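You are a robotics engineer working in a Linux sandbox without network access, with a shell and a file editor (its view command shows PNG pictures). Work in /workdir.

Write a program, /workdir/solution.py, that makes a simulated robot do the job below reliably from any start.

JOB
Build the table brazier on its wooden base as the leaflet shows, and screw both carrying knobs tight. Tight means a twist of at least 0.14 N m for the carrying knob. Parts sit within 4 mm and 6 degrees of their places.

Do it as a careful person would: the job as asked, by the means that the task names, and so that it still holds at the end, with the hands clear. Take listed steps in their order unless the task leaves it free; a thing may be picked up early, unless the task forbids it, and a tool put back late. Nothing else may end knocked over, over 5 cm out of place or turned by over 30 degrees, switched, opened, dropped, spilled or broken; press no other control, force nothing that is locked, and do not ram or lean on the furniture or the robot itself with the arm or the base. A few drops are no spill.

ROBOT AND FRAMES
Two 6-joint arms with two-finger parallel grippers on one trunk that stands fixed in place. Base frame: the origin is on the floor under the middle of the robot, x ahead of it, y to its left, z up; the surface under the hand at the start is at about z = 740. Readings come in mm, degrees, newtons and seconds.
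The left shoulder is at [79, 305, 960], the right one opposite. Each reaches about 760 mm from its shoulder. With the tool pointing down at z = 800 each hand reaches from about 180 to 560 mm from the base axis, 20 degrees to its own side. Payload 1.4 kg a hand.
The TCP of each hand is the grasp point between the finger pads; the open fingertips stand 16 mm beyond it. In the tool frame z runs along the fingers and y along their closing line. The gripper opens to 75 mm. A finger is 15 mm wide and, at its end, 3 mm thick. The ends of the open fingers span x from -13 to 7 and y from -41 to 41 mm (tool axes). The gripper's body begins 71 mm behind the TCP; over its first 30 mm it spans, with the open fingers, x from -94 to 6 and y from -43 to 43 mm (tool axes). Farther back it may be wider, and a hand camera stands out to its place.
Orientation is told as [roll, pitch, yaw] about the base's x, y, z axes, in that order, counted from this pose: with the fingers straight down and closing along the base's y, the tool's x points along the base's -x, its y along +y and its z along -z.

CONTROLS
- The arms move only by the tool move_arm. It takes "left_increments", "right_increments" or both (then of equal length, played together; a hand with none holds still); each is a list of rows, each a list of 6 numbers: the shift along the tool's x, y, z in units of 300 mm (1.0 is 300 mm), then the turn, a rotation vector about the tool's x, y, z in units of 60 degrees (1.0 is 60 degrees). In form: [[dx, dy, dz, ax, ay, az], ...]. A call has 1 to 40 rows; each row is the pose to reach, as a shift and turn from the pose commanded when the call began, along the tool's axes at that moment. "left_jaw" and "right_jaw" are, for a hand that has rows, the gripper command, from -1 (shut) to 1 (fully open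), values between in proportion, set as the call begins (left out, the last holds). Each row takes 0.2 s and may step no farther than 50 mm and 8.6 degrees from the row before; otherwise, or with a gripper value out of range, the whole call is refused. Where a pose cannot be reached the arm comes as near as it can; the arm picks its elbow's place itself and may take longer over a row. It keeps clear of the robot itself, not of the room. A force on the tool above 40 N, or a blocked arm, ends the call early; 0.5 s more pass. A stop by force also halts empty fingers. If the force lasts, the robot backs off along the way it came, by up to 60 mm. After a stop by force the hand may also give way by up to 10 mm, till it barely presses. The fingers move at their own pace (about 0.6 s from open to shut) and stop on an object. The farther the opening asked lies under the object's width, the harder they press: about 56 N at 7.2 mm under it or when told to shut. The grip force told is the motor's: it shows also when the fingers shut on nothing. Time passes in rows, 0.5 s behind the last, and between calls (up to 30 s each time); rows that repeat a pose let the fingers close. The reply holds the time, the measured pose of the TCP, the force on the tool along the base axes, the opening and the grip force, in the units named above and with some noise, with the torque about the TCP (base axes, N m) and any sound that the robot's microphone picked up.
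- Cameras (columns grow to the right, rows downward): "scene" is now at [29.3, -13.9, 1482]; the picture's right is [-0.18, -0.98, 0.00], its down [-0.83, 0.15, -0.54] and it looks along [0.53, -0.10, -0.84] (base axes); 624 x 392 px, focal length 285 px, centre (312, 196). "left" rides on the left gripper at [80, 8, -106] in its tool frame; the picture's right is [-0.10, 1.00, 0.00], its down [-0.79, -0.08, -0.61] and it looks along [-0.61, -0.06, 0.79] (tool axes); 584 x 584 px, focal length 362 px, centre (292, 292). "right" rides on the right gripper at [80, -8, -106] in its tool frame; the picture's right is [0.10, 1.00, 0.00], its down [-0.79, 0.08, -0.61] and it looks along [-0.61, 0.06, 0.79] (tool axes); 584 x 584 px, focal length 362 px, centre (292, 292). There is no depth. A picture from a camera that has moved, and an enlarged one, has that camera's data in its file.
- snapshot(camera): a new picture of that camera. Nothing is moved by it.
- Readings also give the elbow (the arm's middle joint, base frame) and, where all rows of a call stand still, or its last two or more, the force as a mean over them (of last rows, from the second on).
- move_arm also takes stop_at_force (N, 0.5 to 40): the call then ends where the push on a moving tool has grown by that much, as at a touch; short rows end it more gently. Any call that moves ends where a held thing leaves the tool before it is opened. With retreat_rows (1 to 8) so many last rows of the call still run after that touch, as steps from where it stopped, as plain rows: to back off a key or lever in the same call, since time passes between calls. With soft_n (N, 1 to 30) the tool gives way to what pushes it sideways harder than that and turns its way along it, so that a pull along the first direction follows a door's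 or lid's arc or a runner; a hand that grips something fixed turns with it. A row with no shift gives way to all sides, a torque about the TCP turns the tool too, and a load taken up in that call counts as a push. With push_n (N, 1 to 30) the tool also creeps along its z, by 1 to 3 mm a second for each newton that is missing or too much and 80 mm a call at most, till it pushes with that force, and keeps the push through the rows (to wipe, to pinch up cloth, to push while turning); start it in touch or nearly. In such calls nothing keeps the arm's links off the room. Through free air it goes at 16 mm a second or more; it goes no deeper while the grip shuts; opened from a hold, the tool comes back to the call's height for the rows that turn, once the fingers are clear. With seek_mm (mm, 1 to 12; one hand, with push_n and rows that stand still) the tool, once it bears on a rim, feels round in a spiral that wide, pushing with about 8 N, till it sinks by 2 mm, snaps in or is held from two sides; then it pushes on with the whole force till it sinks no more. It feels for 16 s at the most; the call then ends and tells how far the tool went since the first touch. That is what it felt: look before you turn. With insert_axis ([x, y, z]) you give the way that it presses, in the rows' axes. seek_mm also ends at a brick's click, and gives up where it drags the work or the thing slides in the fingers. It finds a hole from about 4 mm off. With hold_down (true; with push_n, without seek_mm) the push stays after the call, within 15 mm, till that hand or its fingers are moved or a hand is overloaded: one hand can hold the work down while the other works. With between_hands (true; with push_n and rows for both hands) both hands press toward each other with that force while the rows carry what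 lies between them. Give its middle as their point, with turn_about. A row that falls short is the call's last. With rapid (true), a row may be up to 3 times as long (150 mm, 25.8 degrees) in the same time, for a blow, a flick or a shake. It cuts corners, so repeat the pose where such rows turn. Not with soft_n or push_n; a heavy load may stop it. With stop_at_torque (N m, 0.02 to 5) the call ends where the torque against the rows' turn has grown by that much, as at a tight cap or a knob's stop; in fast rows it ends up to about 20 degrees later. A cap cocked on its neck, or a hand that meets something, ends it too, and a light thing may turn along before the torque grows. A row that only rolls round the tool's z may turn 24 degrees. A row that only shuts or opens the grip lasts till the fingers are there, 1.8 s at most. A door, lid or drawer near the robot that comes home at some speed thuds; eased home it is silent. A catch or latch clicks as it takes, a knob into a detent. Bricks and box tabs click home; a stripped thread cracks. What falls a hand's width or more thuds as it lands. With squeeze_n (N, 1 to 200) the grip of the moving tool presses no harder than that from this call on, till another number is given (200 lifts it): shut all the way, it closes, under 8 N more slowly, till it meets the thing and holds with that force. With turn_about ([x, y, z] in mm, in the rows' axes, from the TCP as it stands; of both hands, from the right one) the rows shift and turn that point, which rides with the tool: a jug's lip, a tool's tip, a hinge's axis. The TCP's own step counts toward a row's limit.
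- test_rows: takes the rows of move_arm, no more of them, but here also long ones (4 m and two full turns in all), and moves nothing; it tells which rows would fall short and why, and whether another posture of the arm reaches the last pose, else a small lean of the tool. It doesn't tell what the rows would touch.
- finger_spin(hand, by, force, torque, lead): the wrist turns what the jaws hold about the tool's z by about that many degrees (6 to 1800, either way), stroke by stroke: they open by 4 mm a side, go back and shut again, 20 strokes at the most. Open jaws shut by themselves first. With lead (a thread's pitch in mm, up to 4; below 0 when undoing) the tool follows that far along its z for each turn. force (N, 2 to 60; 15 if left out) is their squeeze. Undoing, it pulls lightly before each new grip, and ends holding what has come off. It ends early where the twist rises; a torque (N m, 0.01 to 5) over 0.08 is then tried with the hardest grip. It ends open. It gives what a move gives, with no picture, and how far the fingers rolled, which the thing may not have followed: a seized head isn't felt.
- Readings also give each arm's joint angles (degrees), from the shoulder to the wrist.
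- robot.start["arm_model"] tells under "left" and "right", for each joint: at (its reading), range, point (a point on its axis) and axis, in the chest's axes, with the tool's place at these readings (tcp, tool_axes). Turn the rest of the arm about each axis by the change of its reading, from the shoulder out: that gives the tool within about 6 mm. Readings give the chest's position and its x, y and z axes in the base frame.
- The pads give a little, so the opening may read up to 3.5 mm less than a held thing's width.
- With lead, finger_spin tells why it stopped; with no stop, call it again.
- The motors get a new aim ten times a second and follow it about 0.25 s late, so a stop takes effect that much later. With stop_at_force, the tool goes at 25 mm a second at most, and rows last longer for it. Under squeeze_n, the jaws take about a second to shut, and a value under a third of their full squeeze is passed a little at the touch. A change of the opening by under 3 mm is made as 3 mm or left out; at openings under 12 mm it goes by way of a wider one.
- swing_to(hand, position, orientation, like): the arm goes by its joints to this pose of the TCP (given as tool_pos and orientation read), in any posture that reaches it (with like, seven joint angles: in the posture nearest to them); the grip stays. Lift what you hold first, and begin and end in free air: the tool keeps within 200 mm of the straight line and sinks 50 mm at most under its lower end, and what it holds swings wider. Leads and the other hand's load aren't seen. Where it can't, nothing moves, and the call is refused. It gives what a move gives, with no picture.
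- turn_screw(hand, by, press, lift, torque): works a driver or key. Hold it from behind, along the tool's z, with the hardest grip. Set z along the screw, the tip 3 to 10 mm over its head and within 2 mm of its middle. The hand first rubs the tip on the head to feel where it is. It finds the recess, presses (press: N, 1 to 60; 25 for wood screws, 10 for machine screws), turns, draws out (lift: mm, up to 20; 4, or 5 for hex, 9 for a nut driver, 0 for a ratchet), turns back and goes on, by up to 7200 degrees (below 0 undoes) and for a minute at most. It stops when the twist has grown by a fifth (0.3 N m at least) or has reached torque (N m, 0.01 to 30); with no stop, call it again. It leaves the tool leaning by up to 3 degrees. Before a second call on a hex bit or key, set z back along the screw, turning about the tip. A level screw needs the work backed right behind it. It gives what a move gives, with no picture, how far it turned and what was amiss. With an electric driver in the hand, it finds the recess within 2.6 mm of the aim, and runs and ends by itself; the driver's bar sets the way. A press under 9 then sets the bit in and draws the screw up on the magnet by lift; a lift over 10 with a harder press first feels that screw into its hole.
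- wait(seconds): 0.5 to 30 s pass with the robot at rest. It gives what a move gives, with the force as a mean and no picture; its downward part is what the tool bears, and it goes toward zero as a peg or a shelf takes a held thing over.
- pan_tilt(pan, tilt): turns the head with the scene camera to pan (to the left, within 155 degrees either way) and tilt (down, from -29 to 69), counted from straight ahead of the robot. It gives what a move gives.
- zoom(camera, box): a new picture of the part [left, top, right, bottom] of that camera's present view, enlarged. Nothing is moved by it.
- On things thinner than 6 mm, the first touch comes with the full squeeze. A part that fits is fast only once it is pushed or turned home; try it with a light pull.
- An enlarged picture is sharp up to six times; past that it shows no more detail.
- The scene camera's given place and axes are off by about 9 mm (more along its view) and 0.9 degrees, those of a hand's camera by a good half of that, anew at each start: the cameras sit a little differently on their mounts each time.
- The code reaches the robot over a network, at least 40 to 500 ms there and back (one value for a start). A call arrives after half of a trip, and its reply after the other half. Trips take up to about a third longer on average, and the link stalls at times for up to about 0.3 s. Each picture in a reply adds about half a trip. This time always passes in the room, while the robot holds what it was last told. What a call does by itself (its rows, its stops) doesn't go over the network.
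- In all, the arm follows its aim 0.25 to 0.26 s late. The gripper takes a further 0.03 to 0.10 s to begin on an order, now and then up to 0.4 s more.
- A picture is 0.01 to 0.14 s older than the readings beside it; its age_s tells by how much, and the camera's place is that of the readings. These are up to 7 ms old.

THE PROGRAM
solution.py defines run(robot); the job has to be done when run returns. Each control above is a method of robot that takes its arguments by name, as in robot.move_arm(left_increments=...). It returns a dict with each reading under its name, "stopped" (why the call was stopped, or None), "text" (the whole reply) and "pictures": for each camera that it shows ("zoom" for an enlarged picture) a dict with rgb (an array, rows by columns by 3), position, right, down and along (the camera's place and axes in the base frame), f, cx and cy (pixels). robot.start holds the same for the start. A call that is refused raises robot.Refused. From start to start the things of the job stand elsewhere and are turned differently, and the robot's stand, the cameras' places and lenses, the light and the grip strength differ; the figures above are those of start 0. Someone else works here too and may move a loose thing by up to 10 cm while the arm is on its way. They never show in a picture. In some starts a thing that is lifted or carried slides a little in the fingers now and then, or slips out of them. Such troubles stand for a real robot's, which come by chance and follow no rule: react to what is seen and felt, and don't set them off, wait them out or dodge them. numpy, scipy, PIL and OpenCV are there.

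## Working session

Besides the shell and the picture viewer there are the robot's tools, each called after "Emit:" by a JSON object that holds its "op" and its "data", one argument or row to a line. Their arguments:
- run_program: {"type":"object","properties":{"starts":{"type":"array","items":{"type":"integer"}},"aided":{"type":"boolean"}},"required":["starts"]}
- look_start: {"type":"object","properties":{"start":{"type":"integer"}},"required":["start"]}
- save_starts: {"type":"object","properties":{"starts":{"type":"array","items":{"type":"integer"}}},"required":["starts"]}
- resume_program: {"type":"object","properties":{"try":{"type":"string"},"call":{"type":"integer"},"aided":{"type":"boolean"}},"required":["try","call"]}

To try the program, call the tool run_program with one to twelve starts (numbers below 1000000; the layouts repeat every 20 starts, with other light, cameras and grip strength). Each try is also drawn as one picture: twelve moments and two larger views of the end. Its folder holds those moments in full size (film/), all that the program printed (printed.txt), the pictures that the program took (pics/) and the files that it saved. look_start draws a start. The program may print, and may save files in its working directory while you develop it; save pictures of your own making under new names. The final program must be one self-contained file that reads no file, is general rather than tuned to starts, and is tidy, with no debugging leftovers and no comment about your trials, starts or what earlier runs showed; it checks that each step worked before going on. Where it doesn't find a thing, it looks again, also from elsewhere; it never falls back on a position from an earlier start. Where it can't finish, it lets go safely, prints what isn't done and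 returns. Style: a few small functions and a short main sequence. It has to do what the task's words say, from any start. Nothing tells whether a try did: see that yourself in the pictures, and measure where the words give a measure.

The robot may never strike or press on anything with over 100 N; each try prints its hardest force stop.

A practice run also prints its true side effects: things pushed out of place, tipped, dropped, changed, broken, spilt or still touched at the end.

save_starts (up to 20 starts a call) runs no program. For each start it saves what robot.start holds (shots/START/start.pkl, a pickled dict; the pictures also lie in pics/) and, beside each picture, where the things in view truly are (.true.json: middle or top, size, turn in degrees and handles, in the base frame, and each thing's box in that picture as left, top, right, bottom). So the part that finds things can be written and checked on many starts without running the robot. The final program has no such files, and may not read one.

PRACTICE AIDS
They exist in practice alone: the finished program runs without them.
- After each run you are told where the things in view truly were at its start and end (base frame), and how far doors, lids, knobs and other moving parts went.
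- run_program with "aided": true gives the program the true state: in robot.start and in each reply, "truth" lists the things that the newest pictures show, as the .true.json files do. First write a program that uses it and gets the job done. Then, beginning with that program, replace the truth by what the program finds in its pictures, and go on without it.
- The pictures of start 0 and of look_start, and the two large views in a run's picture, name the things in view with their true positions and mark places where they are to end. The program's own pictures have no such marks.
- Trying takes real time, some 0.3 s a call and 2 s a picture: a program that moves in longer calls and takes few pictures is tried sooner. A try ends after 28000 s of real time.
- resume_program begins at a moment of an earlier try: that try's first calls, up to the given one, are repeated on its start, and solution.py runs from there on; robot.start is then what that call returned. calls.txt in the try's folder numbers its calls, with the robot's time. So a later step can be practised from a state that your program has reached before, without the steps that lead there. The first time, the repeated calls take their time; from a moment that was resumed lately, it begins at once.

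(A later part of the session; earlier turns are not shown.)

```bash
cd /workdir; cat src/a_geometry.py src/b_models.py
```

```text
"""Builds the table brazier: firebricks, end plates, side plates, grill bars, carrying knobs.

Things are found by colour in the head camera's picture and then measured by fitting a model
of their edges to the pictures. The same fits calibrate the arms and the cameras. The base and
the racks are slid into reach where the hands cannot work on them; the racks are slid back.

Lengths are in mm, angles in degrees, poses are 4 x 4 matrices. A part's own x runs along its
length, its y across the faces that are gripped and its z upward.
"""
from contextlib import suppress
from itertools import product

import cv2
import numpy as np
from numpy.linalg import norm
from scipy.ndimage import maximum_filter1d
from scipy.spatial import ConvexHull
from scipy.spatial.transform import Rotation

TABLE = 740.0


class Trouble(Exception):
    """A step did not come out as it should."""


# ---------------------------------------------------------------- poses

def pose(position, axes=np.eye(3)):
    T = np.eye(4)
    T[:3, :3], T[:3, 3] = axes, position
    return T


def shift(x=0.0, y=0.0, z=0.0):
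    return pose((x, y, z))


def turn(axis, angle):
    i, j = {"x": (1, 2), "y": (2, 0), "z": (0, 1)}[axis]
    T = np.eye(4)
    T[i, i] = T[j, j] = np.cos(np.radians(angle))
    T[j, i] = np.sin(np.radians(angle))
    T[i, j] = -T[j, i]
    return T


def inv(T):
    return pose(-T[:3, :3].T @ T[:3, 3], T[:3, :3].T)


def move(T, points):
    return np.asarray(points, float) @ T[:3, :3].T + T[:3, 3]


def twist(x):
    """The pose of a shift x[:3] and a rotation vector x[3:]."""
    return pose(x[:3], Rotation.from_rotvec(x[3:], degrees=True).as_matrix())


def between(A, B):
    """The twist that leads from pose A to pose B, in A's axes."""
    D = inv(A) @ B
    return np.r_[D[:3, 3], Rotation.from_matrix(D[:3, :3]).as_rotvec(degrees=True)]


def steps(A, B, length, angle=7.0):
    """Poses on the straight way from A to B, without A."""
    x = between(A, B)
    n = int(max(norm(x[:3]) / length, norm(x[3:]) / angle)) + 1
    return [A @ twist(x * k / n) for k in range(1, n + 1)]


def on_table(x, y, yaw):
    return shift(x, y, TABLE) @ turn("z", yaw)


def yaw_of(T):
    return np.degrees(np.arctan2(T[1, 0], T[0, 0]))


def lean_of(T):
    return np.degrees(np.arccos(np.clip(T[2, 2], -1, 1)))


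def spread(*deviations):
    return np.diag(np.square(deviations, dtype=float))


def slope(function, n):
    """Derivative at zero of a function from n numbers to a pose."""
    T = function(np.zeros(n))
    return np.array([between(T, function(e * 1e-3)) * 1e3 for e in np.eye(n)]).T


# ---------------------------------------------------------------- kinematics

DOWN = turn("y", 180)
LINKS = np.array([264.0, 252.25, 74.0])
WRIST_TO_TCP = np.array([44.0, 0.0, 166.33])
JOINT_LOW = np.array([-135, -80, 23, -70, -80, -117])
JOINT_HIGH = np.array([135, 112, 155, 100, 80, 117])


def hub(side):
    return np.array([60.0, 300.0 * side, 960.0])


def joint_places(side, q):
    """Where the shoulder, the elbow and the two wrist joints are."""
    lean = np.radians(np.cumsum(q[1:4]))
    out, up = (np.r_[0, np.cumsum(LINKS * f(lean))] for f in (np.sin, np.cos))
    return hub(side) + move(turn("z", q[0]), np.c_[20 + out, 0 * out, up])


def forward(side, q):
    wrist = turn("z", q[0]) @ turn("y", sum(q[1:4])) @ turn("x", q[4]) @ turn("z", q[5])
    return pose(joint_places(side, q)[-1]) @ wrist @ pose(WRIST_TO_TCP)


def joints(side, T):
    """Joint angles for a tool pose; out of reach, the elbow comes out straight."""
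    w = move(T, -WRIST_TO_TCP) - hub(side)
    swing = np.degrees(np.arctan2(w[1], w[0]))
    R = turn("z", -swing) @ T
    pitch = np.arctan2(R[0, 2], R[2, 2]) % (2 * np.pi)
    u, v = norm(w[:2]) - 20 - LINKS[2] * np.sin(pitch), w[2] - LINKS[2] * np.cos(pitch)
    bend = np.arccos(np.clip((u * u + v * v - LINKS[:2] @ LINKS[:2]) / (2 * LINKS[:2].prod()), -1, 1))
    lift = np.arctan2(u, v) - np.arctan2(LINKS[1] * np.sin(bend), LINKS[0] + LINKS[1] * np.cos(bend))
    rest = [lift, bend, pitch - lift - bend, -np.arcsin(np.clip(R[1, 2], -1, 1)), np.arctan2(R[1, 0], R[1, 1])]
    return np.r_[swing, np.degrees(rest)]


# ---------------------------------------------------------------- models of the things

PLAIN, WOOD, STEEL, GREEN, DARK = (0, 0, 0), (0, 1, 0), (0, -1, 0), (0, 0, 1), (-1, 0, 0)
YELLOW, BROWN = (0, 0.9, 0.4), (-0.7, 0.7, 0)
EDGE_SAMPLE = np.dtype([(name, float, 3) for name in ("at", "along", "face1", "face2", "tint")] + [("weight", float)])


class Shape:
    """Convex solids with samples along their edges. A tint tells how a solid differs from its
    background in brightness, warmth and greenness."""

    def __init__(self, solids, planes, edges):
        self.solids, self.planes, self.edges = solids, planes, edges

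    def inside(self, points, own=-1):
        return np.any([((points @ h[:, :3].T + h[:, 3]).max(1) < -1e-3) & (own != k)
                       for k, h in enumerate(self.planes)], 0)

    def hides(self, eye, points):
        hidden = np.zeros(len(points), bool)
        for h in self.planes:
            a, b = h[:, :3] @ eye + h[:, 3] + 0.15, points @ h[:, :3].T + h[:, 3] + 0.15
            k = np.flatnonzero(~((a > 0) & (b > 0)).any(1))
            t = a / np.where(np.abs(a - b[k]) < 1e-9, 1e-9, a - b[k])
            hidden[k] |= np.where(a > 0, t, 0).max(1) < np.where(b[k] > 0, t, 1).min(1)
        return hidden

    def placed(self, T):
        edges = self.edges.copy()
        edges["at"] = move(T, edges["at"])
        for name in ("along", "face1", "face2"):
            edges[name] = edges[name] @ T[:3, :3].T
        return Shape([move(T, s) for s in self.solids], [h @ inv(T) for h in self.planes], edges)

    def untinted(self):
        edges = self.edges.copy()
        edges["tint"] = 0
        return Shape(self.solids, self.planes, edges)

    def __add__(self, other):
        return Shape(self.solids + other.solids, self.planes + other.planes, np.r_[self.edges, other.edges])


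def shape_of(*groups, spacing=3.0):
    """A shape from (tint, solids) groups, without the edges where solids merge."""
    solids, planes, rows, owner = [], [], [], []
    for tint, corners in ((tint, corners) for tint, group in groups for corners in group):
        hull = ConvexHull(corners)
        for i, m in product(range(len(hull.simplices)), range(3)):
            j = hull.neighbors[i, m]
            faces = hull.equations[[i, j], :3]
            if j > i and faces[0] @ faces[1] < 0.9999:
                a, b = corners[np.delete(hull.simplices[i], m)]
                length = norm(b - a)
                n = max(1, round(length / spacing))
                rows += [(a + (k + 0.5) / n * (b - a), (b - a) / length, *faces, tint, length / n / spacing)
                         for k in range(n)]
                owner += [len(solids)] * n
        solids.append(corners)
        planes.append(np.unique(hull.equations.round(5), axis=0))
    shape = Shape(solids, planes, np.array(rows, EDGE_SAMPLE))
    at, face1, face2, owner = shape.edges["at"], shape.edges["face1"], shape.edges["face2"], np.array(owner)
    merged = shape.inside(at + 0.1 * (face1 + face2))
    for a, b in ((face1, face2), (face2, face1)):
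        beyond = b - a * (a * b).sum(1)[:, None]
        beyond = at + 0.4 * beyond / norm(beyond, axis=1)[:, None]
        merged |= shape.inside(beyond - 0.1 * a, owner) & ~shape.inside(beyond + 0.1 * a, owner)
    return Shape(solids, planes, shape.edges[~merged])


def box(xs, ys, zs):
    return np.array(list(product(xs, ys, zs)), float)


def block(x, y, bottom, top):
    return box((-x, x), (-y, y), (bottom, top))


def lathe(*profile, n=24):
    angles = np.arange(n) * 2 * np.pi / n
    return np.array([[r * np.cos(a), r * np.sin(a), z] for r, z in profile for a in angles])


def tooth(x0, x1, root, tip, cut0, cut1, cut_height, half=1.5):
    """A piece of plate from x0 to x1 whose corners at the tip are cut off."""
    shoulder = tip - np.sign(tip - root) * cut_height
    corners = [(x0, root), (x1, root), (x1, shoulder), (x1 - cut1, tip), (x0 + cut0, tip), (x0, shoulder)]
    return np.array([[x, y, z] for x, z in corners for y in (-half, half)], float)


def mirrored(solids, xs=(1, -1), ys=(1, -1)):
    return [s * (x, y, 1) for s in solids for x in xs for y in ys]


def base_shape():
    ways = np.array([w for w in product((0, 1, 2.4), repeat=3) if w.count(1) and sum(w) < 3.5])
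    corner = (170, 91, 5.6) + 5 * ways / norm(ways, axis=1)[:, None]
    board = np.vstack(mirrored([corner, corner * (1, 1, -1)])) + (0, 0, 10.6)
    holders = [tooth(108, 112, 24, 46, 2.3, 0, 4, 45), tooth(100, 104, 24, 46, 0, 2.3, 4, 45)]
    ridges = [tooth(3, 7, 24, 29, 0, 2, 4, 96)[:, [1, 0, 2]], tooth(63.2, 67.4, 24, 29, 2, 0, 4, 96)[:, [1, 0, 2]],
              box((-1, 1), (8, 62), (24, 28))]
    lug = tooth(87, 91, 24, 38, 2.5, 0, 5, 6)[:, [1, 0, 2]] + (106, 0, 0)
    stud = lathe((4, 21.2), (4, 31.5), (3, 33.5), n=12) + (150, 0, 0)
    fittings = mirrored(holders + [stud], ys=[1]) + mirrored(ridges, xs=[1]) + mirrored([lug])
    return shape_of((WOOD, [board]), (STEEL, [block(118, 92, 21.2, 24)]), (PLAIN, fittings))


def end_plate_shape():
    teeth = [tooth(23 * k - 5.9, 23 * k + 5.9, 77, 84, 1.2, 1.2, 2.6) for k in range(-2, 3)]
    ends = mirrored([tooth(63.1, 71.8, 77, 84, 1.2, 2, 3), tooth(76.2, 86, 43.5, 84, 2, 0, 4)], ys=[1])
    return shape_of((PLAIN, [block(86, 1.5, 0, 43.5), block(71.8, 1.5, 43.5, 77)] + teeth + ends))


def side_plate_shape():
    feet = [tooth(-103.8, 103.8, 34.5, 0, 3.4, 3.4, 3.5)] + mirrored([tooth(108.2, 120, 34.5, 0, 3.4, 0, 3.5)], ys=[1])
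    vents = [block(2.5, 1.9, 22, 44) + (25 * k, 0, 0) for k in range(-3, 4)]
    return shape_of((GREEN, [block(120, 1.5, 34.5, 62)] + feet), ((0, 0, -1), vents))


def bar_shape():
    return shape_of((PLAIN, [lathe((5, -120), (5, 120), n=16)[:, [2, 0, 1]]]))


def knob_shape():
    return shape_of((BROWN, [lathe((11, 0), (9, 14)), lathe((9, 14), (16, 21), (16, 32), (11.5, 37))]), spacing=1.5)


def plate_rack_shape():
    blocks = [box((36, 60), (y + 2 * s, y + 13 * s), (10, 30)) for y in (23, 69) for s in (1, -1)]
    return shape_of((WOOD, [block(70, 92, 0, 10)]), (PLAIN, mirrored(blocks)))


def bar_rack_shape():
    return shape_of((WOOD, [block(80, 112, 0, 8)]), (PLAIN, mirrored([box((59, 75), (-112, 112), (8, 26.5))], ys=[1])))


FINGER = [(13.5, 6.7, -5.5, 2.75), (-13.7, 7.4, -25.8, 6.9), (-49.6, 8.5, -47.2, 20.5), (-64.5, 6.2, -62, 26)]
GRIPPER_BODY = box((-94, 8), (-75, 75), (-100, -60))
HAND_CAMERA = box((55, 110), (-30, 30), (-140, -88))


def finger_solids(width):
    """The fingers in the tool's frame, from their sections (z, front x, back x, thickness)."""
    cuts = [np.array([[x, width / 2 + y, z] for x, y in ((front, 0), (front, thick), (back, 0), (back, 0.8 * thick))])
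            for z, front, back, thick in FINGER]
    return mirrored([np.vstack(cuts[k:k + 2]) for k in range(3)], xs=[1])


def hand_points(width):
    """Points all over the open hand, which have to stay clear of things."""
    sections = np.array([(16, 7, -7, 3), (-42, 9, -62, 20), (-53, 9, -94, 26), (-100, 9, -94, 26)])
    levels = np.vstack([np.linspace(a, b, n, endpoint=False) for a, b, n in zip(sections, sections[1:], (9, 4, 2))])
    fingers = [box((front, (front + back) / 2, back), (width / 2, width / 2 + thick), [z]) for z, front, back, thick in levels]
    return np.vstack(mirrored(fingers, xs=[1]) + [box(range(-94, 9, 17), range(-45, 46, 15), [-66]), HAND_CAMERA])
```

```bash
cd /workdir; cat src/c_fitting.py src/d_world.py
```

```text
# ---------------------------------------------------------------- fitting a shape to a picture

EDGE = 3.2


def edge_strength(across, along, tint):
    if any(tint):
        return np.maximum(0, -across @ np.float32(tint) - 0.7 * np.abs(along @ np.float32(tint)))
    return np.sqrt(np.maximum(0, (across * across - along * along) @ np.ones(3, np.float32)))


def pixel(image, uv):
    h, w = image.shape[-2:]
    return np.clip(uv[..., 1] + 0.5, 0, h - 1).astype(int), np.clip(uv[..., 0] + 0.5, 0, w - 1).astype(int)


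class View:
    """A picture as brightness, warmth and greenness, with a mask of what the robot hides."""

    def __init__(self, picture, arm=None):
        self.arm, self.f = arm, picture["f"]
        self.centre = np.array([picture["cx"], picture["cy"]]) - 0.5
        u, _, vt = np.linalg.svd(np.array([picture[k] for k in ("right", "down", "along")]).T)
        self.told = pose(picture["position"], u @ vt)
        r, g, b = cv2.GaussianBlur(np.float32(picture["rgb"]), (0, 0), 0.7).transpose(2, 0, 1)
        light = (r + g + b) / 3 + 6
        self.tone = np.dstack([light, (r - b) / light, (g - (r + b) / 2) / light])
        gradient = np.stack([cv2.Sobel(self.tone, cv2.CV_32F, 1 - k, k) for k in (0, 1)])
        gradient[..., 1:] *= light[..., None]
        grain = np.maximum(1.5 * np.median(np.abs(gradient[:, ::3, ::3]), axis=(0, 1, 2)), 2)
        self.gradient = gradient / np.float32(grain)
        self.mask = np.pad(np.zeros(np.array(light.shape) - 8, np.uint8), 4, constant_values=1)
        self.maps = {}

    def project(self, points):
        return points[..., :2] / np.maximum(points[..., 2:], 1) * self.f + self.centre

    def covered(self, solids, M, border=5):
        """The mask with these solids, at pose M before the camera, added to it."""
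        mask = self.mask.copy()
        for corners in solids:
            points = move(M, corners)
            hull = cv2.convexHull(self.project(points).clip(-2e4, 2e4).astype(np.int32))
            cv2.fillConvexPoly(mask, hull, 1)
            cv2.polylines(mask, [hull], True, 1, 2 * border + 1)
        return mask

    def edge_distances(self, tint):
        """For 16 directions, each pixel's distance from the nearest edge that faces that way."""
        if tint not in self.maps:
            maps = []
            for angle in np.arange(8) * np.pi / 8:
                c, s = np.float32([np.cos(angle), np.sin(angle)])
                kernel = np.zeros((7, 7), np.float32)
                for k in range(-3, 4):
                    kernel[3 + round(k * c), 3 - round(k * s)] += 1 / 7
                across, along = (cv2.filter2D(self.gradient[0] * p + self.gradient[1] * q, -1, kernel)
                                 for p, q in ((c, s), (-s, c)))
                step = np.array([round(s * 1.2), round(c * 1.2)])
                for sign in (1, -1) if any(tint) else (1,):
                    r = edge_strength(sign * across, along, tint)
                    edge = (r > EDGE) & (r >= np.roll(r, step, (0, 1))) & (r >= np.roll(r, -step, (0, 1)))
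                    maps.append(np.uint8(cv2.distanceTransform(np.uint8(~edge), cv2.DIST_L2, 3).clip(0, 250)))
            self.maps[tint] = np.array(maps[::2] + maps[1::2] if any(tint) else maps + maps)
        return self.maps[tint]


class Outline:
    """The edge samples of a shape at pose M that the camera sees past a screen of other solids."""

    def __init__(self, view, shape, M, mask, screen):
        e, eye = shape.edges, inv(M)[:3, 3]
        facing1, facing2 = (((eye - e["at"]) * e[face]).sum(1) > 0 for face in ("face1", "face2"))
        rim, crease = facing1 != facing2, facing1 & ((e["face1"] * e["face2"]).sum(1) < 0.8)
        X = move(M, e["at"])
        k = np.flatnonzero((rim | crease) & (X[:, 2] > 15) & (mask[pixel(mask, view.project(X))] == 0))
        k = k[~shape.hides(eye, e["at"][k])]
        if screen:
            k = k[~screen.hides(eye, e["at"][k])]
        e, X, rim = e[k], X[k], rim[k]
        self.view, self.at, self.uv, self.tint = view, e["at"], view.project(X), e["tint"] * rim[:, None]
        along = view.project(X + e["along"] @ M[:3, :3].T) - self.uv
        length = norm(along, axis=1) + 1e-9
        normal = along[:, ::-1] * (1, -1) / length[:, None]
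        outward = view.project(X + 0.1 * (e["face1"] + e["face2"]) @ M[:3, :3].T) - self.uv
        self.normal = normal * np.where((outward * normal).sum(1) < 0, -1, 1)[:, None]
        scale = view.f / X[:, 2]
        self.weight = (e["weight"] * np.minimum(1, 1.3 * length / scale) * np.minimum(1, scale)
                       * np.where(rim, 1, 0.5) * (1 + self.tint.any(1)))
        g = np.c_[self.normal, -(self.normal * X[:, :2]).sum(1) / X[:, 2]] * scale[:, None]
        self.slope = np.c_[g @ M[:3, :3], np.radians(np.cross(X - M[:3, 3], g)) @ M[:3, :3]]

    def scan(self, reach):
        """Offsets and strengths of the picture's edges across each sample."""
        offsets = np.arange(-reach, reach + 0.25, 0.5)
        normal = np.float32(self.normal)
        tangent = normal[:, ::-1] * np.float32([1, -1])
        lines = [np.float32((self.uv + tangent * k)[:, None] + normal[:, None] * offsets[:, None]) for k in range(-3, 4)]
        gx, gy = (sum(cv2.remap(g, p, None, cv2.INTER_CUBIC) for p in lines) / 7 for g in self.view.gradient)
        across, along = (gx * d[:, :1, None] + gy * d[:, 1:, None] for d in (normal, tangent))
        r = np.zeros(across.shape[:2])
        for tint in np.unique(self.tint, axis=0):
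            k = (self.tint == tint).all(1)
            r[k] = edge_strength(across[k], along[k], tint)
        peak = r == maximum_filter1d(r, 3, axis=1)
        peak[:, [0, -1]] = False
        before, after = np.roll(r, 1, 1), np.roll(r, -1, 1)
        fraction = np.clip(0.5 * (after - before) / np.maximum(2 * r - before - after, 1e-9), -0.5, 0.5)
        strength = peak * r ** 4 / (r ** 4 + EDGE ** 4) * np.sqrt(r / (maximum_filter1d(r, 11, axis=1) + 1e-9))
        return offsets + 0.5 * fraction, strength


def guesses(view, shape, M, cov, mask, screen):
    """The best few of many random poses round M, by the outline's distance from edges."""
    line = Outline(view, shape, M, 0 * mask, screen)
    J = line.slope[mask[pixel(mask, line.uv)] == 0]
    blur = np.median(np.sqrt(((J @ cov) * J).sum(1))) if len(J) > 2 else 0
    if cov[0, 0] > 30 * cov[1, 1]:
        return [M @ shift(k * np.sqrt(cov[0, 0])) for k in range(-2, 3)]
    if blur < 1.2:
        return [M]
    rng = np.random.default_rng(0)
    near = line.weight * (np.abs(line.uv - np.array(mask.shape[::-1]) / 2) < 380).all(1)
    k = rng.choice(len(near), 300, p=near / near.sum())
    tints, kind = np.unique(line.tint[k], axis=0, return_inverse=True)
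    maps = np.concatenate([view.edge_distances(tuple(t)) for t in tints])
    maps[:, mask > 0] = 255
    layer = kind.ravel() * 16 + np.rint(np.arctan2(*line.normal[k].T[::-1]) * 8 / np.pi).astype(int) % 16
    root = np.linalg.cholesky(cov)
    metric, Z = root.T @ J.T @ J @ root / len(J), np.zeros((1, 6))
    for i, width in enumerate(np.geomspace(max(blur / 2.5, 1.5), 1.2, 7)):
        step = 0.8 * np.linalg.cholesky(np.linalg.inv(np.eye(6) + metric / (1.5 * width) ** 2)) if i else 1.3 * np.eye(6)
        Z = np.r_[Z, Z[rng.integers(len(Z), size=1500)] + rng.normal(size=(1500, 6)) @ step.T]
        x = Z @ root.T
        points = line.at[k] @ Rotation.from_rotvec(-x[:, 3:], degrees=True).as_matrix() + x[:, None, :3]
        distance = maps[(layer, *pixel(mask, view.project(move(M, points))))]
        reward = np.exp(-0.5 * (np.arange(256) / width) ** 2)
        reward[255] = reward[distance].sum() / max(1, (distance < 255).sum())
        score = 80 * reward[distance].sum(1) / max(30, (distance < 255).sum(1).mean()) - 0.5 * (Z * Z).sum(1)
        ranked, Z = Z[np.argsort(-score)[:400]], np.zeros((0, 6))
        for z in ranked:
            if len(Z) < 30 and ((((Z - z) @ metric) * (Z - z)).sum(1) > width ** 2).all():
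                Z = np.r_[Z, [z]]
    return [M @ twist(root @ z) for z in Z[:3]]


def refine(view, shape, M, expected, cov, mask, screen):
    """Draws the outline onto the nearest edges; gives score, pose, covariance and share matched."""
    known = np.linalg.inv(cov)
    for widths in ((2, 2, 1.5, 1.5, 1.2), (1.2, 1, 1), (0.8, 0.8, 0.8)):
        line = Outline(view, shape, M, mask, screen)
        if line.weight.sum() < 8:
            return -np.inf, expected, cov, 0.0
        offset, strength = line.scan(3 * widths[0] + 1)
        J, prior, x = line.slope, between(M, expected), np.zeros(6)
        for width in widths:
            pull = strength * np.exp(-0.5 * ((offset - (J @ x)[:, None]) / width) ** 2)
            total = pull.sum(1) + 1e-9
            matched = line.weight * total / (total + 0.3)
            weighted = J.T * matched / (6 * width ** 2)
            information = weighted @ J + known
            x = np.linalg.solve(information, weighted @ ((pull * offset).sum(1) / total) + known @ prior)
        M = M @ twist(x)
    share = matched.sum() / line.weight.sum()
    return 100 * share - 0.5 * (x - prior) @ known @ (x - prior), M, np.linalg.inv(information), share


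def fit(view, shape, M, cov, mask, screen=None):
    """Pose before the camera, its covariance and the share of the outline found, for a shape expected at M."""
    results = [refine(view, shape, G, M, cov, mask, screen) for G in guesses(view, shape, M, cov, mask, screen)]
    return max(results, key=lambda result: result[0])[1:]


# ---------------------------------------------------------------- what is known of the things

FOUND, CLEARLY_FOUND = 0.33, 0.48  # shares of an outline that have to show in a picture
ROW_UNITS = (300, 300, 300, 60, 60, 60)


class Body:
    """A thing on the table (no holder), in or on another thing, or in a hand."""

    def __init__(self, name, shape, size, bottom=0.0):
        self.name, self.shape, self.holder, self.rel = name, shape, None, np.eye(4)
        self.slot = self.origin = None
        self.half, self.middle = np.array(size) / 2, np.array([0, 0, bottom + size[2] / 2])
        grid = [np.linspace(-h, h, int(h / 12) + 2) for h in self.half[:2]]
        self.points = box(*grid, (-self.half[2], self.half[2])) + self.middle

    def gap(self, T, points):
        """Distance of the points from this body's box, if it stood at T."""
        return (np.abs(move(inv(T), points) - self.middle) - self.half).max(-1)


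class World:
    """The things, and a Kalman filter over their places, the joints' offsets and the head camera's error."""

    def __init__(self, robot):
        self.robot, self.bodies = robot, []
        self.x = np.zeros(18)
        self.cov = spread(*[1.5, 1.5, 1.5, 2, 1.5, 2.5] * 2, 6, 6, 9, 0.6, 0.6, 0.6)
        self.arms = {side: Arm(self, side) for side in (1, -1)}
        self.overview = self.base = self.table = None

    def add(self, body):
        body.slot = np.arange(3) + len(self.x)
        self.x, self.cov = np.r_[self.x, 0, 0, 0], np.pad(self.cov, (0, 3))
        self.bodies.append(body)
        return body

    def put(self, body, T, doubt=5.0):
        """Notes that the body stands on the table near T."""
        body.holder, self.x[body.slot] = None, (T[0, 3], T[1, 3], yaw_of(T))
        self.cov[body.slot] = self.cov[:, body.slot] = 0
        self.cov[body.slot, body.slot] = np.square([doubt, doubt, doubt / 2])

    def pose(self, body, x=None):
        if body.holder is None:
            return on_table(*(self.x if x is None else x)[body.slot])
        return (body.holder.pose if isinstance(body.holder, Arm) else self.pose(body.holder)) @ body.rel

    def contents(self, holder):
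        return [body for body in self.bodies if body.holder is holder]

    def model(self, body, without=None):
        return sum((part.shape.placed(part.rel) for part in self.contents(body) if part is not without), body.shape)

    def gap(self, points, without=()):
        """Distance of the points from everything that is not in a hand."""
        others = [body for body in self.bodies if body not in without and not isinstance(body.holder, Arm)]
        return np.min([body.gap(self.pose(body), points) for body in others], 0)

    def move(self, ways, **jaws):
        """Leads one or both hands through their poses; gives the reason of a stop, if any."""
        commands = {arm: [arm.command_for(T) for T in way] for arm, way in ways.items()}
        rows = {arm.name + "_increments": [(between(arm.command, T) / ROW_UNITS).tolist() for T in way]
                for arm, way in commands.items()}
        try:
            reply = self.robot.move_arm(**rows, **jaws)
        except self.robot.Refused as refusal:
            return str(refusal)
        for arm, way in commands.items():
            arm.command = way[-1]
            arm.note(reply)
        return reply["stopped"]

    def camera(self, view, x=None):
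        x, arm = self.x if x is None else x, view.arm
        if not arm:
            return view.told @ twist(x[12:18])
        return forward(arm.side, joints(arm.side, view.told @ arm.told_mount) + x[arm.slot]) @ inv(arm.mount)

    def hands_away(self, but=()):
        for arm in self.arms.values():
            if arm not in but:
                arm.go_home()

    def head_view(self, reply):
        view = View(*reply["pictures"].values())
        for arm in self.arms.values():
            view.mask = view.covered(arm.solids(), inv(self.camera(view)))
        return view

    def look_over(self, pan=0, tilt=56):
        self.robot.pan_tilt(pan=pan, tilt=tilt)
        self.overview = self.head_view(self.robot.snapshot(camera="scene"))

    def zoom(self, T, radius):
        """An enlarged picture from the head of what lies round T."""
        centre = (inv(self.camera(self.overview)) @ T)[:3, 3]
        size = np.array(self.overview.mask.shape[::-1])
        half = size / 2 * np.clip(self.overview.f * radius / centre[2] / (0.36 * size[0]), 1 / 6, 1)
        middle = np.clip(self.overview.project(centre), half, size - half)
        return self.head_view(self.robot.zoom(camera="scene", box=[round(v) for v in np.r_[middle - half, middle + half]]))

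    def measure(self, view, body, doubt=1.0, without=None, least=FOUND):
        """Fits a body on the table to the picture; gives its pose as seen from there."""
        used = np.r_[view.arm.slot if view.arm else 12 + np.arange(6), body.slot]

        def expected(dx):
            x = self.x.copy()
            x[used] += dx
            return inv(self.camera(view, x)) @ self.pose(body, x)

        before = self.cov.copy()
        before[body.slot, body.slot] += np.square([doubt, doubt, doubt / 3])
        M, H = expected(np.zeros(9)), slope(expected, 9)
        cov = H @ before[np.ix_(used, used)] @ H.T + spread(0.3, 0.3, 0.5, 0.1, 0.1, 0.1)
        if view.arm:
            tool = view.arm.mount
            play = slope(lambda d: tool @ twist(d) @ inv(tool) @ M, 6)
            cov += play @ spread(1.2, 1.2, 1.2, 0.4, 0.4, 0.4) @ play.T * (4 if view.arm.load else 1)
        mask = view.covered(without.shape.solids, M @ without.rel) if without else view.mask
        fitted, left, share = fit(view, self.model(body, without), M, cov, mask)
        if share < least:
            raise Trouble(f"the {body.name} is not where it was expected")
        gain = before[:, used] @ H.T @ np.linalg.inv(cov)
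        self.x, self.cov = self.x + gain @ between(M, fitted), before - gain @ (cov - left) @ gain.T
        return self.camera(view) @ fitted

    def locate(self, view, part, doubt=1.0):
        """The pose of a part on the table, in a rack or on the base, as seen from this view."""
        if part.holder is None:
            return self.measure(view, part, doubt, least=CLEARLY_FOUND)
        return self.locate_in(view, self.measure(view, part.holder, doubt), part, part.play)

    def locate_in(self, view, T, part, play):
        """Fits a part that may lie off by `play` in its holder, which is seen at T."""
        screen = self.model(part.holder, without=part).placed(inv(part.rel))
        camera = self.camera(view)
        M, _, share = fit(view, part.shape, inv(camera) @ T @ part.rel, spread(*play), view.mask, screen)
        if share < FOUND:
            raise Trouble(f"a {part.name} is not on the {part.holder.name}")
        part.rel = inv(T) @ camera @ M
        return camera @ M


# ---------------------------------------------------------------- an arm

class Arm:
    """Moves the hand to true poses: joint offsets come from the filter, sag from the readings."""

    def __init__(self, world, side):
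        self.world, self.side, self.name = world, side, "left" if side > 0 else "right"
        self.slot = np.arange(6) + (0 if side > 0 else 6)
        self.note(world.robot.start)
        self.command, self.bias, self.calibrated = self.told, np.zeros(6), False
        self.mount = self.told_mount = inv(View(world.robot.start["pictures"][self.name]).told) @ self.told
        self.home = shift(250, 480 * side, 950) @ turn("z", 20 * side) @ DOWN

    @property
    def pose(self):
        return forward(self.side, joints(self.side, self.told) + self.world.x[self.slot])

    @property
    def load(self):
        return next(iter(self.world.contents(self)), None)

    def note(self, reply):
        axes = Rotation.from_euler("xyz", reply[self.name + "_orientation"], degrees=True).as_matrix()
        self.told, self.width = pose(reply[self.name + "_tool_pos"], axes) @ DOWN, reply[self.name + "_width"]
        self.torque = reply[self.name + "_wrist_torque"][2]
        if reply.get("stopped") or f"{self.name} hand out of reach" in reply["text"]:
            self.command, self.bias = self.told, np.zeros(6)

    def angles(self, T):
        return joints(self.side, T) - self.world.x[self.slot]

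    def freedom(self, T):
        """Degrees that the tightest joint has left at this pose."""
        q, true = self.angles(T), joints(self.side, T)
        return min((q - JOINT_LOW).min(), (JOINT_HIGH - q).min(), true[2] - JOINT_LOW[2] + 2)

    def drawn_in(self, T):
        """The pose, drawn toward the shoulder as far as is needed to reach it."""
        inward = (hub(self.side) - T[:3, 3]) * (1, 1, 0)
        options = (pose(inward / norm(inward) * d) @ T for d in range(0, 200, 4))
        return next((option for option in options if self.freedom(option) >= 0), T)

    def solids(self):
        places, ball = joint_places(self.side, joints(self.side, self.pose)), block(50, 50, -50, 50)
        hand = finger_solids(self.width) + [block(50, 75, -170, -60) - (44, 0, 0), np.r_[HAND_CAMERA, [(0, 0, -130)]]]
        return [np.r_[a + ball, b + ball] for a, b in zip(places, places[1:])] + [move(self.pose, s) for s in hand]

    def command_for(self, T):
        return forward(self.side, self.angles(T)) @ twist(self.bias)

    def aim(self, roll=0.0):
        """The true pose that the present command stands for, or the command rolled by some degrees."""
        told = self.command @ turn("z", roll) @ inv(twist(self.bias))
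        return forward(self.side, joints(self.side, told) + self.world.x[self.slot])

    def follow(self, poses, opening=None):
        jaw = {} if opening is None else {self.name + "_jaw": opening / 37.5 - 1}
        for k in range(0, len(poses), 40):
            if stopped := self.world.move({self: poses[k:k + 40]}, **jaw):
                raise Trouble(f"the {self.name} arm stopped: {stopped}")

    def line(self, T, step=15.0):
        self.follow(steps(self.aim(), T, step) + [T])

    def settle(self, T, tolerance=1.0, points=((0, 0, 0),), step=15.0):
        """Goes to T and corrects until these points of the tool are there."""
        self.line(T, step)
        for _ in range(8):
            error = (move(self.pose, points) - move(T, points)) * (1, 1, 0.5)
            if norm(error, axis=1).max() < tolerance:
                return
            bias = self.bias + 0.7 * between(self.pose, T)
            self.bias = np.clip(bias, (-20, -20, -28, -5, -5, -5), (20, 20, 14, 5, 5, 5))
            self.follow([T])
        if norm(between(self.pose, T)[:3]) > 7:
            raise Trouble(f"something is in the way of the {self.name} hand")

    def jaws(self, opening):
        self.follow([self.aim()] * 4, opening)

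    def roll(self, angles, opening=None):
        self.follow([self.aim(angle) for angle in angles], opening)

    def grips(self, width):
        return max(0.8, width - 4.5) < self.width < width + 2.5

    def travel(self, T):
        """Rises as far as things on the way demand, crosses over and comes down to T."""
        start, T = self.aim(), self.drawn_in(T)
        q0, q1 = joints(self.side, start), joints(self.side, T)
        n = int(max(np.abs(q1 - q0).sum() / 7, norm(T[:3, 3] - start[:3, 3]) / 22)) + 1
        way = [forward(self.side, q0 + (q1 - q0) * k / n) for k in range(n + 1)]
        points = hand_points(self.width)
        if self.load:
            points = np.r_[points, move(self.load.rel, self.load.points)]
        height = min(start[2, 3], T[2, 3])
        while True:
            raised = [shift(z=max(0, height - W[2, 3])) @ W for W in way]
            swept = np.vstack([move(W, points) for W in raised])
            if min(self.world.gap(swept).min(), swept[:, 2].min() - TABLE) > 16:
                break
            height += 8
        corners = [start] + [self.drawn_in(W) for W in raised] + [T]
        self.follow([W for A, B in zip(corners, corners[1:]) for W in steps(A, B, 30, 7.5)] + [T])

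    def relax(self):
        """Stops pressing on whatever the hand touches."""
        self.bias = np.zeros(6)
        self.line(self.pose)

    def go_home(self):
        if norm(between(self.aim(), self.home)) > 40:
            self.travel(self.home)

    def look(self):
        view = View(*self.world.robot.snapshot(camera=self.name)["pictures"].values(), self)
        self.told = view.told @ self.told_mount
        view.mask = view.covered(finger_solids(self.width) + [GRIPPER_BODY], self.mount)
        return view

    def find_camera(self):
        """Measures where the hand's camera sits from the outline of the fingers."""
        cov = spread(5, 5, 6, 0.35, 0.35, 0.35)
        for opening in (75, 45, 20, 60):
            self.jaws(opening)
            view = View(*self.world.robot.snapshot(camera=self.name)["pictures"].values(), self)
            mask = view.covered([GRIPPER_BODY], self.mount, 10)
            M, left, share = fit(view, shape_of((DARK, finger_solids(self.width)), spacing=2), self.mount, cov, mask)
            if share > FOUND:
                self.mount, cov = M, left + spread(0.3, 0.3, 0.3, 0.01, 0.01, 0.01)
```

```bash
cd /workdir; cat src/e_search.py; sed -n 1,220p src/f_steps.py
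```

```text
# ---------------------------------------------------------------- searching the table

CELL = 3.0
MAP_X, MAP_Y = np.arange(100, 820, CELL), np.arange(-750, 750, CELL)


def from_above(world, height):
    """The head's picture laid flat on a level over the table: log brightness, warmth and greenness
    against the table's own colour."""
    view = world.overview
    points = box(MAP_X, MAP_Y, [TABLE + height]).reshape(len(MAP_X), len(MAP_Y), 3)
    uv = np.float32(view.project(move(inv(world.camera(view)), points)))
    tone = cv2.remap(view.tone, uv, None, cv2.INTER_LINEAR, borderMode=cv2.BORDER_REPLICATE)
    tone[..., 0] = np.log(tone[..., 0])
    return np.moveaxis(tone - np.median(tone[60:180, 100:400], axis=(0, 1)), 2, 0)


def ramp(values, zero, one):
    return np.clip((values - zero) / (one - zero), 0, 1)


def spots(score, inside, around, yaws):
    """Poses, best first, where the score is high in the rectangles `inside` and low in the rest of `around`."""
    reach = int(norm(around) / CELL) + 1
    grid = box(*[np.arange(-reach, reach + 1) * CELL] * 2, [0]).reshape(2 * reach + 1, -1, 3)
    matches = []
    for yaw in yaws:
        x, y = np.abs(move(turn("z", -yaw), grid)).transpose(2, 0, 1)[:2]
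        high = np.any([(x0 <= x) & (x <= x1) & (y <= y1) for x0, x1, y1 in inside], 0)
        low = (x <= around[0]) & (y <= around[1]) & ~high
        matches.append(cv2.filter2D(np.float32(score), -1, np.float32(high / high.sum() - low / low.sum())))
    best, which = np.max(matches, 0), np.argmax(matches, 0)
    found = []
    while best.max() > 0.2 and len(found) < 8:
        i, j = np.unravel_index(best.argmax(), best.shape)
        found.append(on_table(MAP_X[i], MAP_Y[j], yaws[which[i, j]]))
        cv2.circle(best, (int(j), int(i)), int(1.3 * min(around) / CELL), 0, -1)
    return found


def candidates(world, body):
    """Poses at which the colours suggest this kind of thing."""
    light, warm, green = from_above(world, {"carrying knob": 28, "plate rack": 45}.get(body.name, 22))
    across = range(-180, 0, 4)
    if body.name == "base":
        return spots(ramp(warm, 0.1, 0.6), [(120, 175, 96)], (195, 116), across)
    if body.name == "bar rack":
        return spots(ramp(warm, 0.05, 0.4), [(0, 80, 112)], (110, 135), across)
    if body.name == "plate rack":
        plates = spots(ramp(green, 0.08, 0.25), [(0, 120, 35)], (150, 70), across)
        return [T @ turn("z", flip) @ shift(y=-46) for T in plates for flip in (0, 180)]
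    if body.name == "firebrick":
        return spots(ramp(warm, 0.05, 0.3) * ramp(green, -0.04, 0), [(0, 48, 27)], (60, 39), range(-180, 0, 6))
    return spots(ramp(warm, 0.05, 0.25) * ramp(light, 0.3, -0.1), [(0, 15, 15)], (30, 30), [0])


def stand_as_seen(world, view, knob):
    """Sets the knob's model on its foot or on its head, whichever matches the picture better."""
    M, shares = inv(world.camera(view)) @ world.pose(knob), {}
    for upturned in (False, True):
        knob.stand(upturned)
        shares[upturned] = fit(view, knob.shape, M, spread(8, 8, 1, 0.1, 0.1, 0.1), view.mask)[2]
    knob.stand(max(shares, key=shares.get))


def find(world, body, known, least):
    """Looks for a thing where it was last, then where the colours suggest it, clear of the known things."""
    last = world.pose(body)
    for T in [last] * bool(world.table) + candidates(world, body):
        centre = move(T, [(0, 0, 10)])
        if any(other.gap(world.pose(other), centre)[0] < 8 for other in known):
            continue
        world.put(body, T, doubt=18 if body.name == "plate rack" else 7)
        view = world.zoom(T, body.half.max() + 30)
        if body.name == KNOB:
            stand_as_seen(world, view, body)
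        try:
            world.measure(view, body, least=least if isinstance(body, Part) else FOUND)
            return True
        except Trouble:
            world.put(body, last)
    return False


def search(world, bodies):
    """Finds these things, turning the head to other sides for those that don't show."""
    missing = list(bodies)
    for pan, tilt in ((0, 56), (22, 52), (-22, 52), (0, 67), (0, 44)):
        world.look_over(pan, tilt)
        for body in missing[:]:
            known = [b for b in world.bodies if b not in missing and b.holder not in missing]
            if find(world, body, known, CLEARLY_FOUND if tilt > 44 else FOUND):
                missing.remove(body)
        if not missing:
            return
    raise Trouble(f"no {missing[0].name} is to be seen")


def table_edges(world):
    """Front, right and left edge of the table: the first long lines beyond the things on it."""
    tone = from_above(world, 0)
    points = np.vstack([move(world.pose(body), body.points) for body in world.bodies])
    (i0, i1), (j0, j1) = (np.searchsorted(axis, (v.min(), v.max())) for axis, v in zip((MAP_X, MAP_Y), points.T))
    along_x, along_y = (norm(np.roll(tone, 2, axis) - np.roll(tone, -2, axis), axis=0) for axis in (1, 2))
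    front = np.flatnonzero(np.median(along_x[:i0, j0:j1], axis=1) > 0.12)
    sides = np.flatnonzero(np.median(along_y[i0:i1], axis=0) > 0.1)
    return (MAP_X[max(front, default=i0)], MAP_Y[max(sides[sides < j0], default=j0)],
            MAP_Y[min(sides[sides > j1], default=j1)])


# ---------------------------------------------------------------- the parts and their places

BRICK, END_PLATE, SIDE_PLATE, BAR, KNOB = ORDER = "firebrick", "end plate", "side plate", "grill bar", "carrying knob"
HALF_TURNS = [np.eye(4), turn("z", 180)]
PLATE_PLAY, BAR_PLAY = (0.7, 0.4, 0.3, 2, 0.2, 0.3), (0.7, 0.6, 0.4, 0.1, 0.2, 0.3)


class Part(Body):
    """side: the hand that fits it. grip: height of the TCP in it. Lifted by `rise` it is clear of its
    place; below `snag` nothing can catch it any more. play: how far it may lie off in its holder.
    turns: the turns that leave it the same. source: the holder and the place it was last taken from."""

    def __init__(self, name, shape, size, grip, rise, snag, play, turns=HALF_TURNS, bottom=0.0):
        super().__init__(name, shape, size, bottom)
        self.grip, self.rise, self.snag, self.play, self.turns = grip, rise, snag, play, turns
        self.width, self.upturned, self.done = size[1], False, False
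        self.side = self.place = self.source = None

    def grasp(self, tilt):
        """The tool's pose in the part's frame."""
        return shift(z=self.grip) @ DOWN @ turn("y", tilt)

    def stand(self, upturned):
        """A knob that stands on its head is taken by its foot."""
        if upturned != self.upturned:
            self.shape, self.upturned = self.shape.placed(shift(z=37) @ turn("x", 180)), upturned
            self.width, self.grip = (22, 39) if upturned else (32, 36)


def make_parts():
    rolls = [T @ turn("x", roll) for T in HALF_TURNS for roll in range(-35, 36, 5)]
    spins = [turn("z", angle) for angle in range(0, 360, 15)]
    kinds = [
        ((BRICK, shape_of((YELLOW, [block(48.5, 27, 0, 22)])), (97, 54, 22), 24, 22, 2.4, (0.7, 0.7, 0.3, 0.3, 0.3, 0.4)),
         [(side, shift(-51 * side, v, 24)) for side in (1, -1) for v in (35, -35)]),
        ((END_PLATE, end_plate_shape(), (172, 3, 84), 76, 22, 7, PLATE_PLAY),
         [(1, shift(u, 0, 24) @ turn("z", 90)) for u in (106, -106)]),
        ((SIDE_PLATE, side_plate_shape(), (240, 3, 62), 56, 75, 15, PLATE_PLAY),
         [(1, shift(0, v, 33)) for v in (74, -74)]),
        ((BAR, bar_shape(), (240, 10, 10), 2, 10, 10, BAR_PLAY, rolls, -5),
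         [(-1, shift(0, 57.5 - 23 * k, 106)) for k in range(6)]),
        ((KNOB, knob_shape(), (32, 32, 37), 36, 15, 10, (0.7, 0.7, 2.5, 0.7, 0.7, 0.1), spins),
         [(side, shift(-150 * side, 0, 20.5) @ turn("z", 90 + 80 * side)) for side in (1, -1)])]
    for kind, places in kinds:
        for side, place in places:
            part = Part(*kind)
            part.side, part.place = side, place
            yield part


def make_things(world):
    world.base = world.add(Body("base", base_shape(), (350, 192, 30)))
    plate_rack = world.add(Body("plate rack", plate_rack_shape(), (140, 184, 30)))
    bar_rack = world.add(Body("bar rack", bar_rack_shape(), (160, 224, 27)))
    for part in make_parts():
        world.add(part)
    for k, plate in enumerate(parts_of(world, END_PLATE, SIDE_PLATE)):
        plate.holder, plate.rel = plate_rack, shift(0, 46 * k - 69, 10)
    for k, bar in enumerate(parts_of(world, BAR)):
        bar.holder, bar.rel = bar_rack, shift(0, 40 * k - 100, 27)


def parts_of(world, *names):
    return [body for body in world.bodies if body.name in (names or ORDER)]


def loose_parts(world, *names):
    return [part for part in parts_of(world, *names) if part.holder is None]


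def survey(world):
    """Finds everything that stands on the table and gives each hand the loose parts on its side."""
    search(world, world.contents(None))
    for name in (BRICK, KNOB):
        parts = loose_parts(world, name)
        leftmost_first = sorted(parts, key=lambda part: -world.pose(part)[1, 3])
        for part, (slot, upturned) in zip(parts, [(other.slot, other.upturned) for other in leftmost_first]):
            part.slot = slot
            part.stand(upturned)


def calibrate(world, arm):
    """Looks at the base from a few sides, which tells the filter the joints' offsets."""
    target = move(world.pose(world.base), (-60 * arm.side, 0, 25))
    for yaw, tilt in ((25, 15), (70, 0), (-10, 25), (45, 0)):
        axes = turn("z", -yaw * arm.side) @ DOWN @ turn("y", -tilt)
        arm.travel(pose(target) @ axes @ shift(60, 0, -140))
        world.measure(arm.look(), world.base)
    arm.calibrated = True
    arm.go_home()


# ---------------------------------------------------------------- taking and setting down

def ease(world, arm, part, T, grasp, rise, opening):
    """How well the hand can hold the part at T and `rise` above it: joint freedom and room round it."""
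    tool = T @ grasp
    score = min(arm.freedom(tool), arm.freedom(shift(z=rise) @ tool), 8)
    if score > -4:
        points = move(tool, hand_points(opening))
        score = min(score, world.gap(points, without=[part, part.holder, world.base]).min() - 2)
    return score


def easiest(world, arm, part, poses, grasp, rise, opening):
    options = ((ease(world, arm, part, T, grasp, rise, opening), T) for T in poses)
    return max(options, key=lambda option: option[0] - 0.1 * lean_of(option[1]))


def opening_for(part):
    return min(75, part.width + (9 if part.name == BAR else 22))


def plan_grip(world, arm, part, goals=(), rise=25, least=0, least_later=-4):
    """The tilt of the hand, the part's turn for the grip and the goal that suit each other best, if any do."""
    plans, now = [], world.pose(part)
    for tilt in {KNOB: [0], END_PLATE: range(-32, 17, 8)}.get(part.name, range(-24, 17, 8)):
        grasp = part.grasp(tilt)
        first, here = easiest(world, arm, part, [now @ S for S in part.turns], grasp, 24, opening_for(part))
        later, goal = easiest(world, arm, part, goals, grasp, rise, part.width + 9) if goals and first > least else (8, None)
        if first > least and later > least_later:
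            score = min(first, later) + 0.2 * max(first, later) - 0.1 * (abs(tilt) + lean_of(here))
            plans.append((score, tilt, inv(now) @ here, goal))
    return max(plans, key=lambda plan: plan[0])[1:] if plans else None


def reach_for(world, arm, part, tilt, here, opening):
    """Looks twice on the way down and brings the open fingers round the part; gives the tool's aim."""
    def over(T, height):
        return T @ here @ shift(z=height) @ part.grasp(tilt)

    world.hands_away(but=[arm])
    arm.jaws(75)
    arm.travel(over(world.pose(part), 65))
    T = world.locate(arm.look(), part, doubt=6)
    if part.holder is not world.base:
        arm.line(arm.drawn_in(over(T, part.middle[2] + part.half[2] - part.grip + 28)))
        T = world.locate(arm.look(), part)
    arm.jaws(opening)
    arm.settle(arm.drawn_in(over(T, 24)), 1.6)
    arm.settle(over(T, 0), 1.3, step=8)
    return over(T, 0)


def pick(world, arm, part, tilt, here):
    T = reach_for(world, arm, part, tilt, here, opening_for(part))
    arm.jaws(0)
    if not arm.grips(part.width):
        raise Trouble(f"a {part.name} was not gripped")
    off = between(arm.pose, T) * (1, 0, 1, 0, 1, 0)
    part.source = part.holder, part.rel
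    part.holder, part.rel = arm, twist(off) @ inv(part.grasp(tilt))
    arm.settle(arm.drawn_in(shift(z=30) @ arm.pose), 3, step=6)
    check_hold(arm)


def check_hold(arm):
    if not arm.grips(arm.load.width):
        raise Trouble(f"a {arm.load.name} has left the fingers")


def look_past_load(arm):
    """Measures how the part lies between the fingers and gives the view with the part masked."""
    check_hold(arm)
    part, view = arm.load, arm.look()
    slip = 0.2 if part.name in (SIDE_PLATE, BAR) else 2  # the camera does not see their ends
    cov = spread(slip, 0.4, slip, 0.3, 0.75 * slip, 0.3)
    M, _, share = fit(view, part.shape.untinted().placed(part.rel), arm.mount, cov, view.mask)
    if share > FOUND:
        part.rel = inv(arm.mount) @ M @ part.rel
    view.mask = view.covered(part.shape.solids, arm.mount @ part.rel)
    return view


def let_go(arm):
    """Hands the part's weight over, opens the fingers a little and draws them up."""
    arm.relax()
    arm.jaws(arm.width + 9)
    arm.line(arm.drawn_in(shift(z=32) @ arm.aim()), 8)


def set_down(world, arm, spot):
    part = arm.load
    arm.travel(shift(z=25) @ spot @ inv(part.rel))
    look_past_load(arm)
    arm.settle(shift(z=8) @ spot @ inv(part.rel), 2)
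    arm.line(shift(z=-4) @ spot @ inv(part.rel), 4)
    world.put(part, arm.pose @ part.rel, doubt=3)
    let_go(arm)
    world.locate(arm.look(), part)


def free_spots(world, part, near, reserved):
    """Places on the table with room round them, those near a point first."""
    front, right, left = world.table
    grid = box(np.arange(max(front + 25, 245), 560, 10), np.arange(right + 90, left - 90, 10), [TABLE])
    options = []
    for yaw in (0, 90):
        points = grid[:, None] + move(turn("z", yaw), part.points)
        room = np.min([world.gap(points, without=[part])] + [body.gap(T, points) for body, T in reserved], 0).min(1)
        cost = norm(grid[:, :2] - near, axis=1) - 6 * np.minimum(room, 40)
        fits = (room > 14) & (points[..., 0].min(1) > front + 8)
        options += [(c, on_table(x, y, yaw)) for c, (x, y, _) in zip(cost[fits], grid[fits])]
    return [T for _, T in sorted(options, key=lambda option: option[0])][:450:3]


def set_aside(world, arm, near, reserved=()):
    """Sets the held part down on a free place near a point."""
    part = arm.load
    for spot in free_spots(world, part, near, reserved):
        score, T = easiest(world, arm, part, [spot @ S for S in part.turns], inv(part.rel), 25, part.width + 9)
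        if score > 0:
            return set_down(world, arm, T)
    raise Trouble(f"there is no room to set a {part.name} down")


def own_side(arm):
    return 330, 380 * arm.side
```

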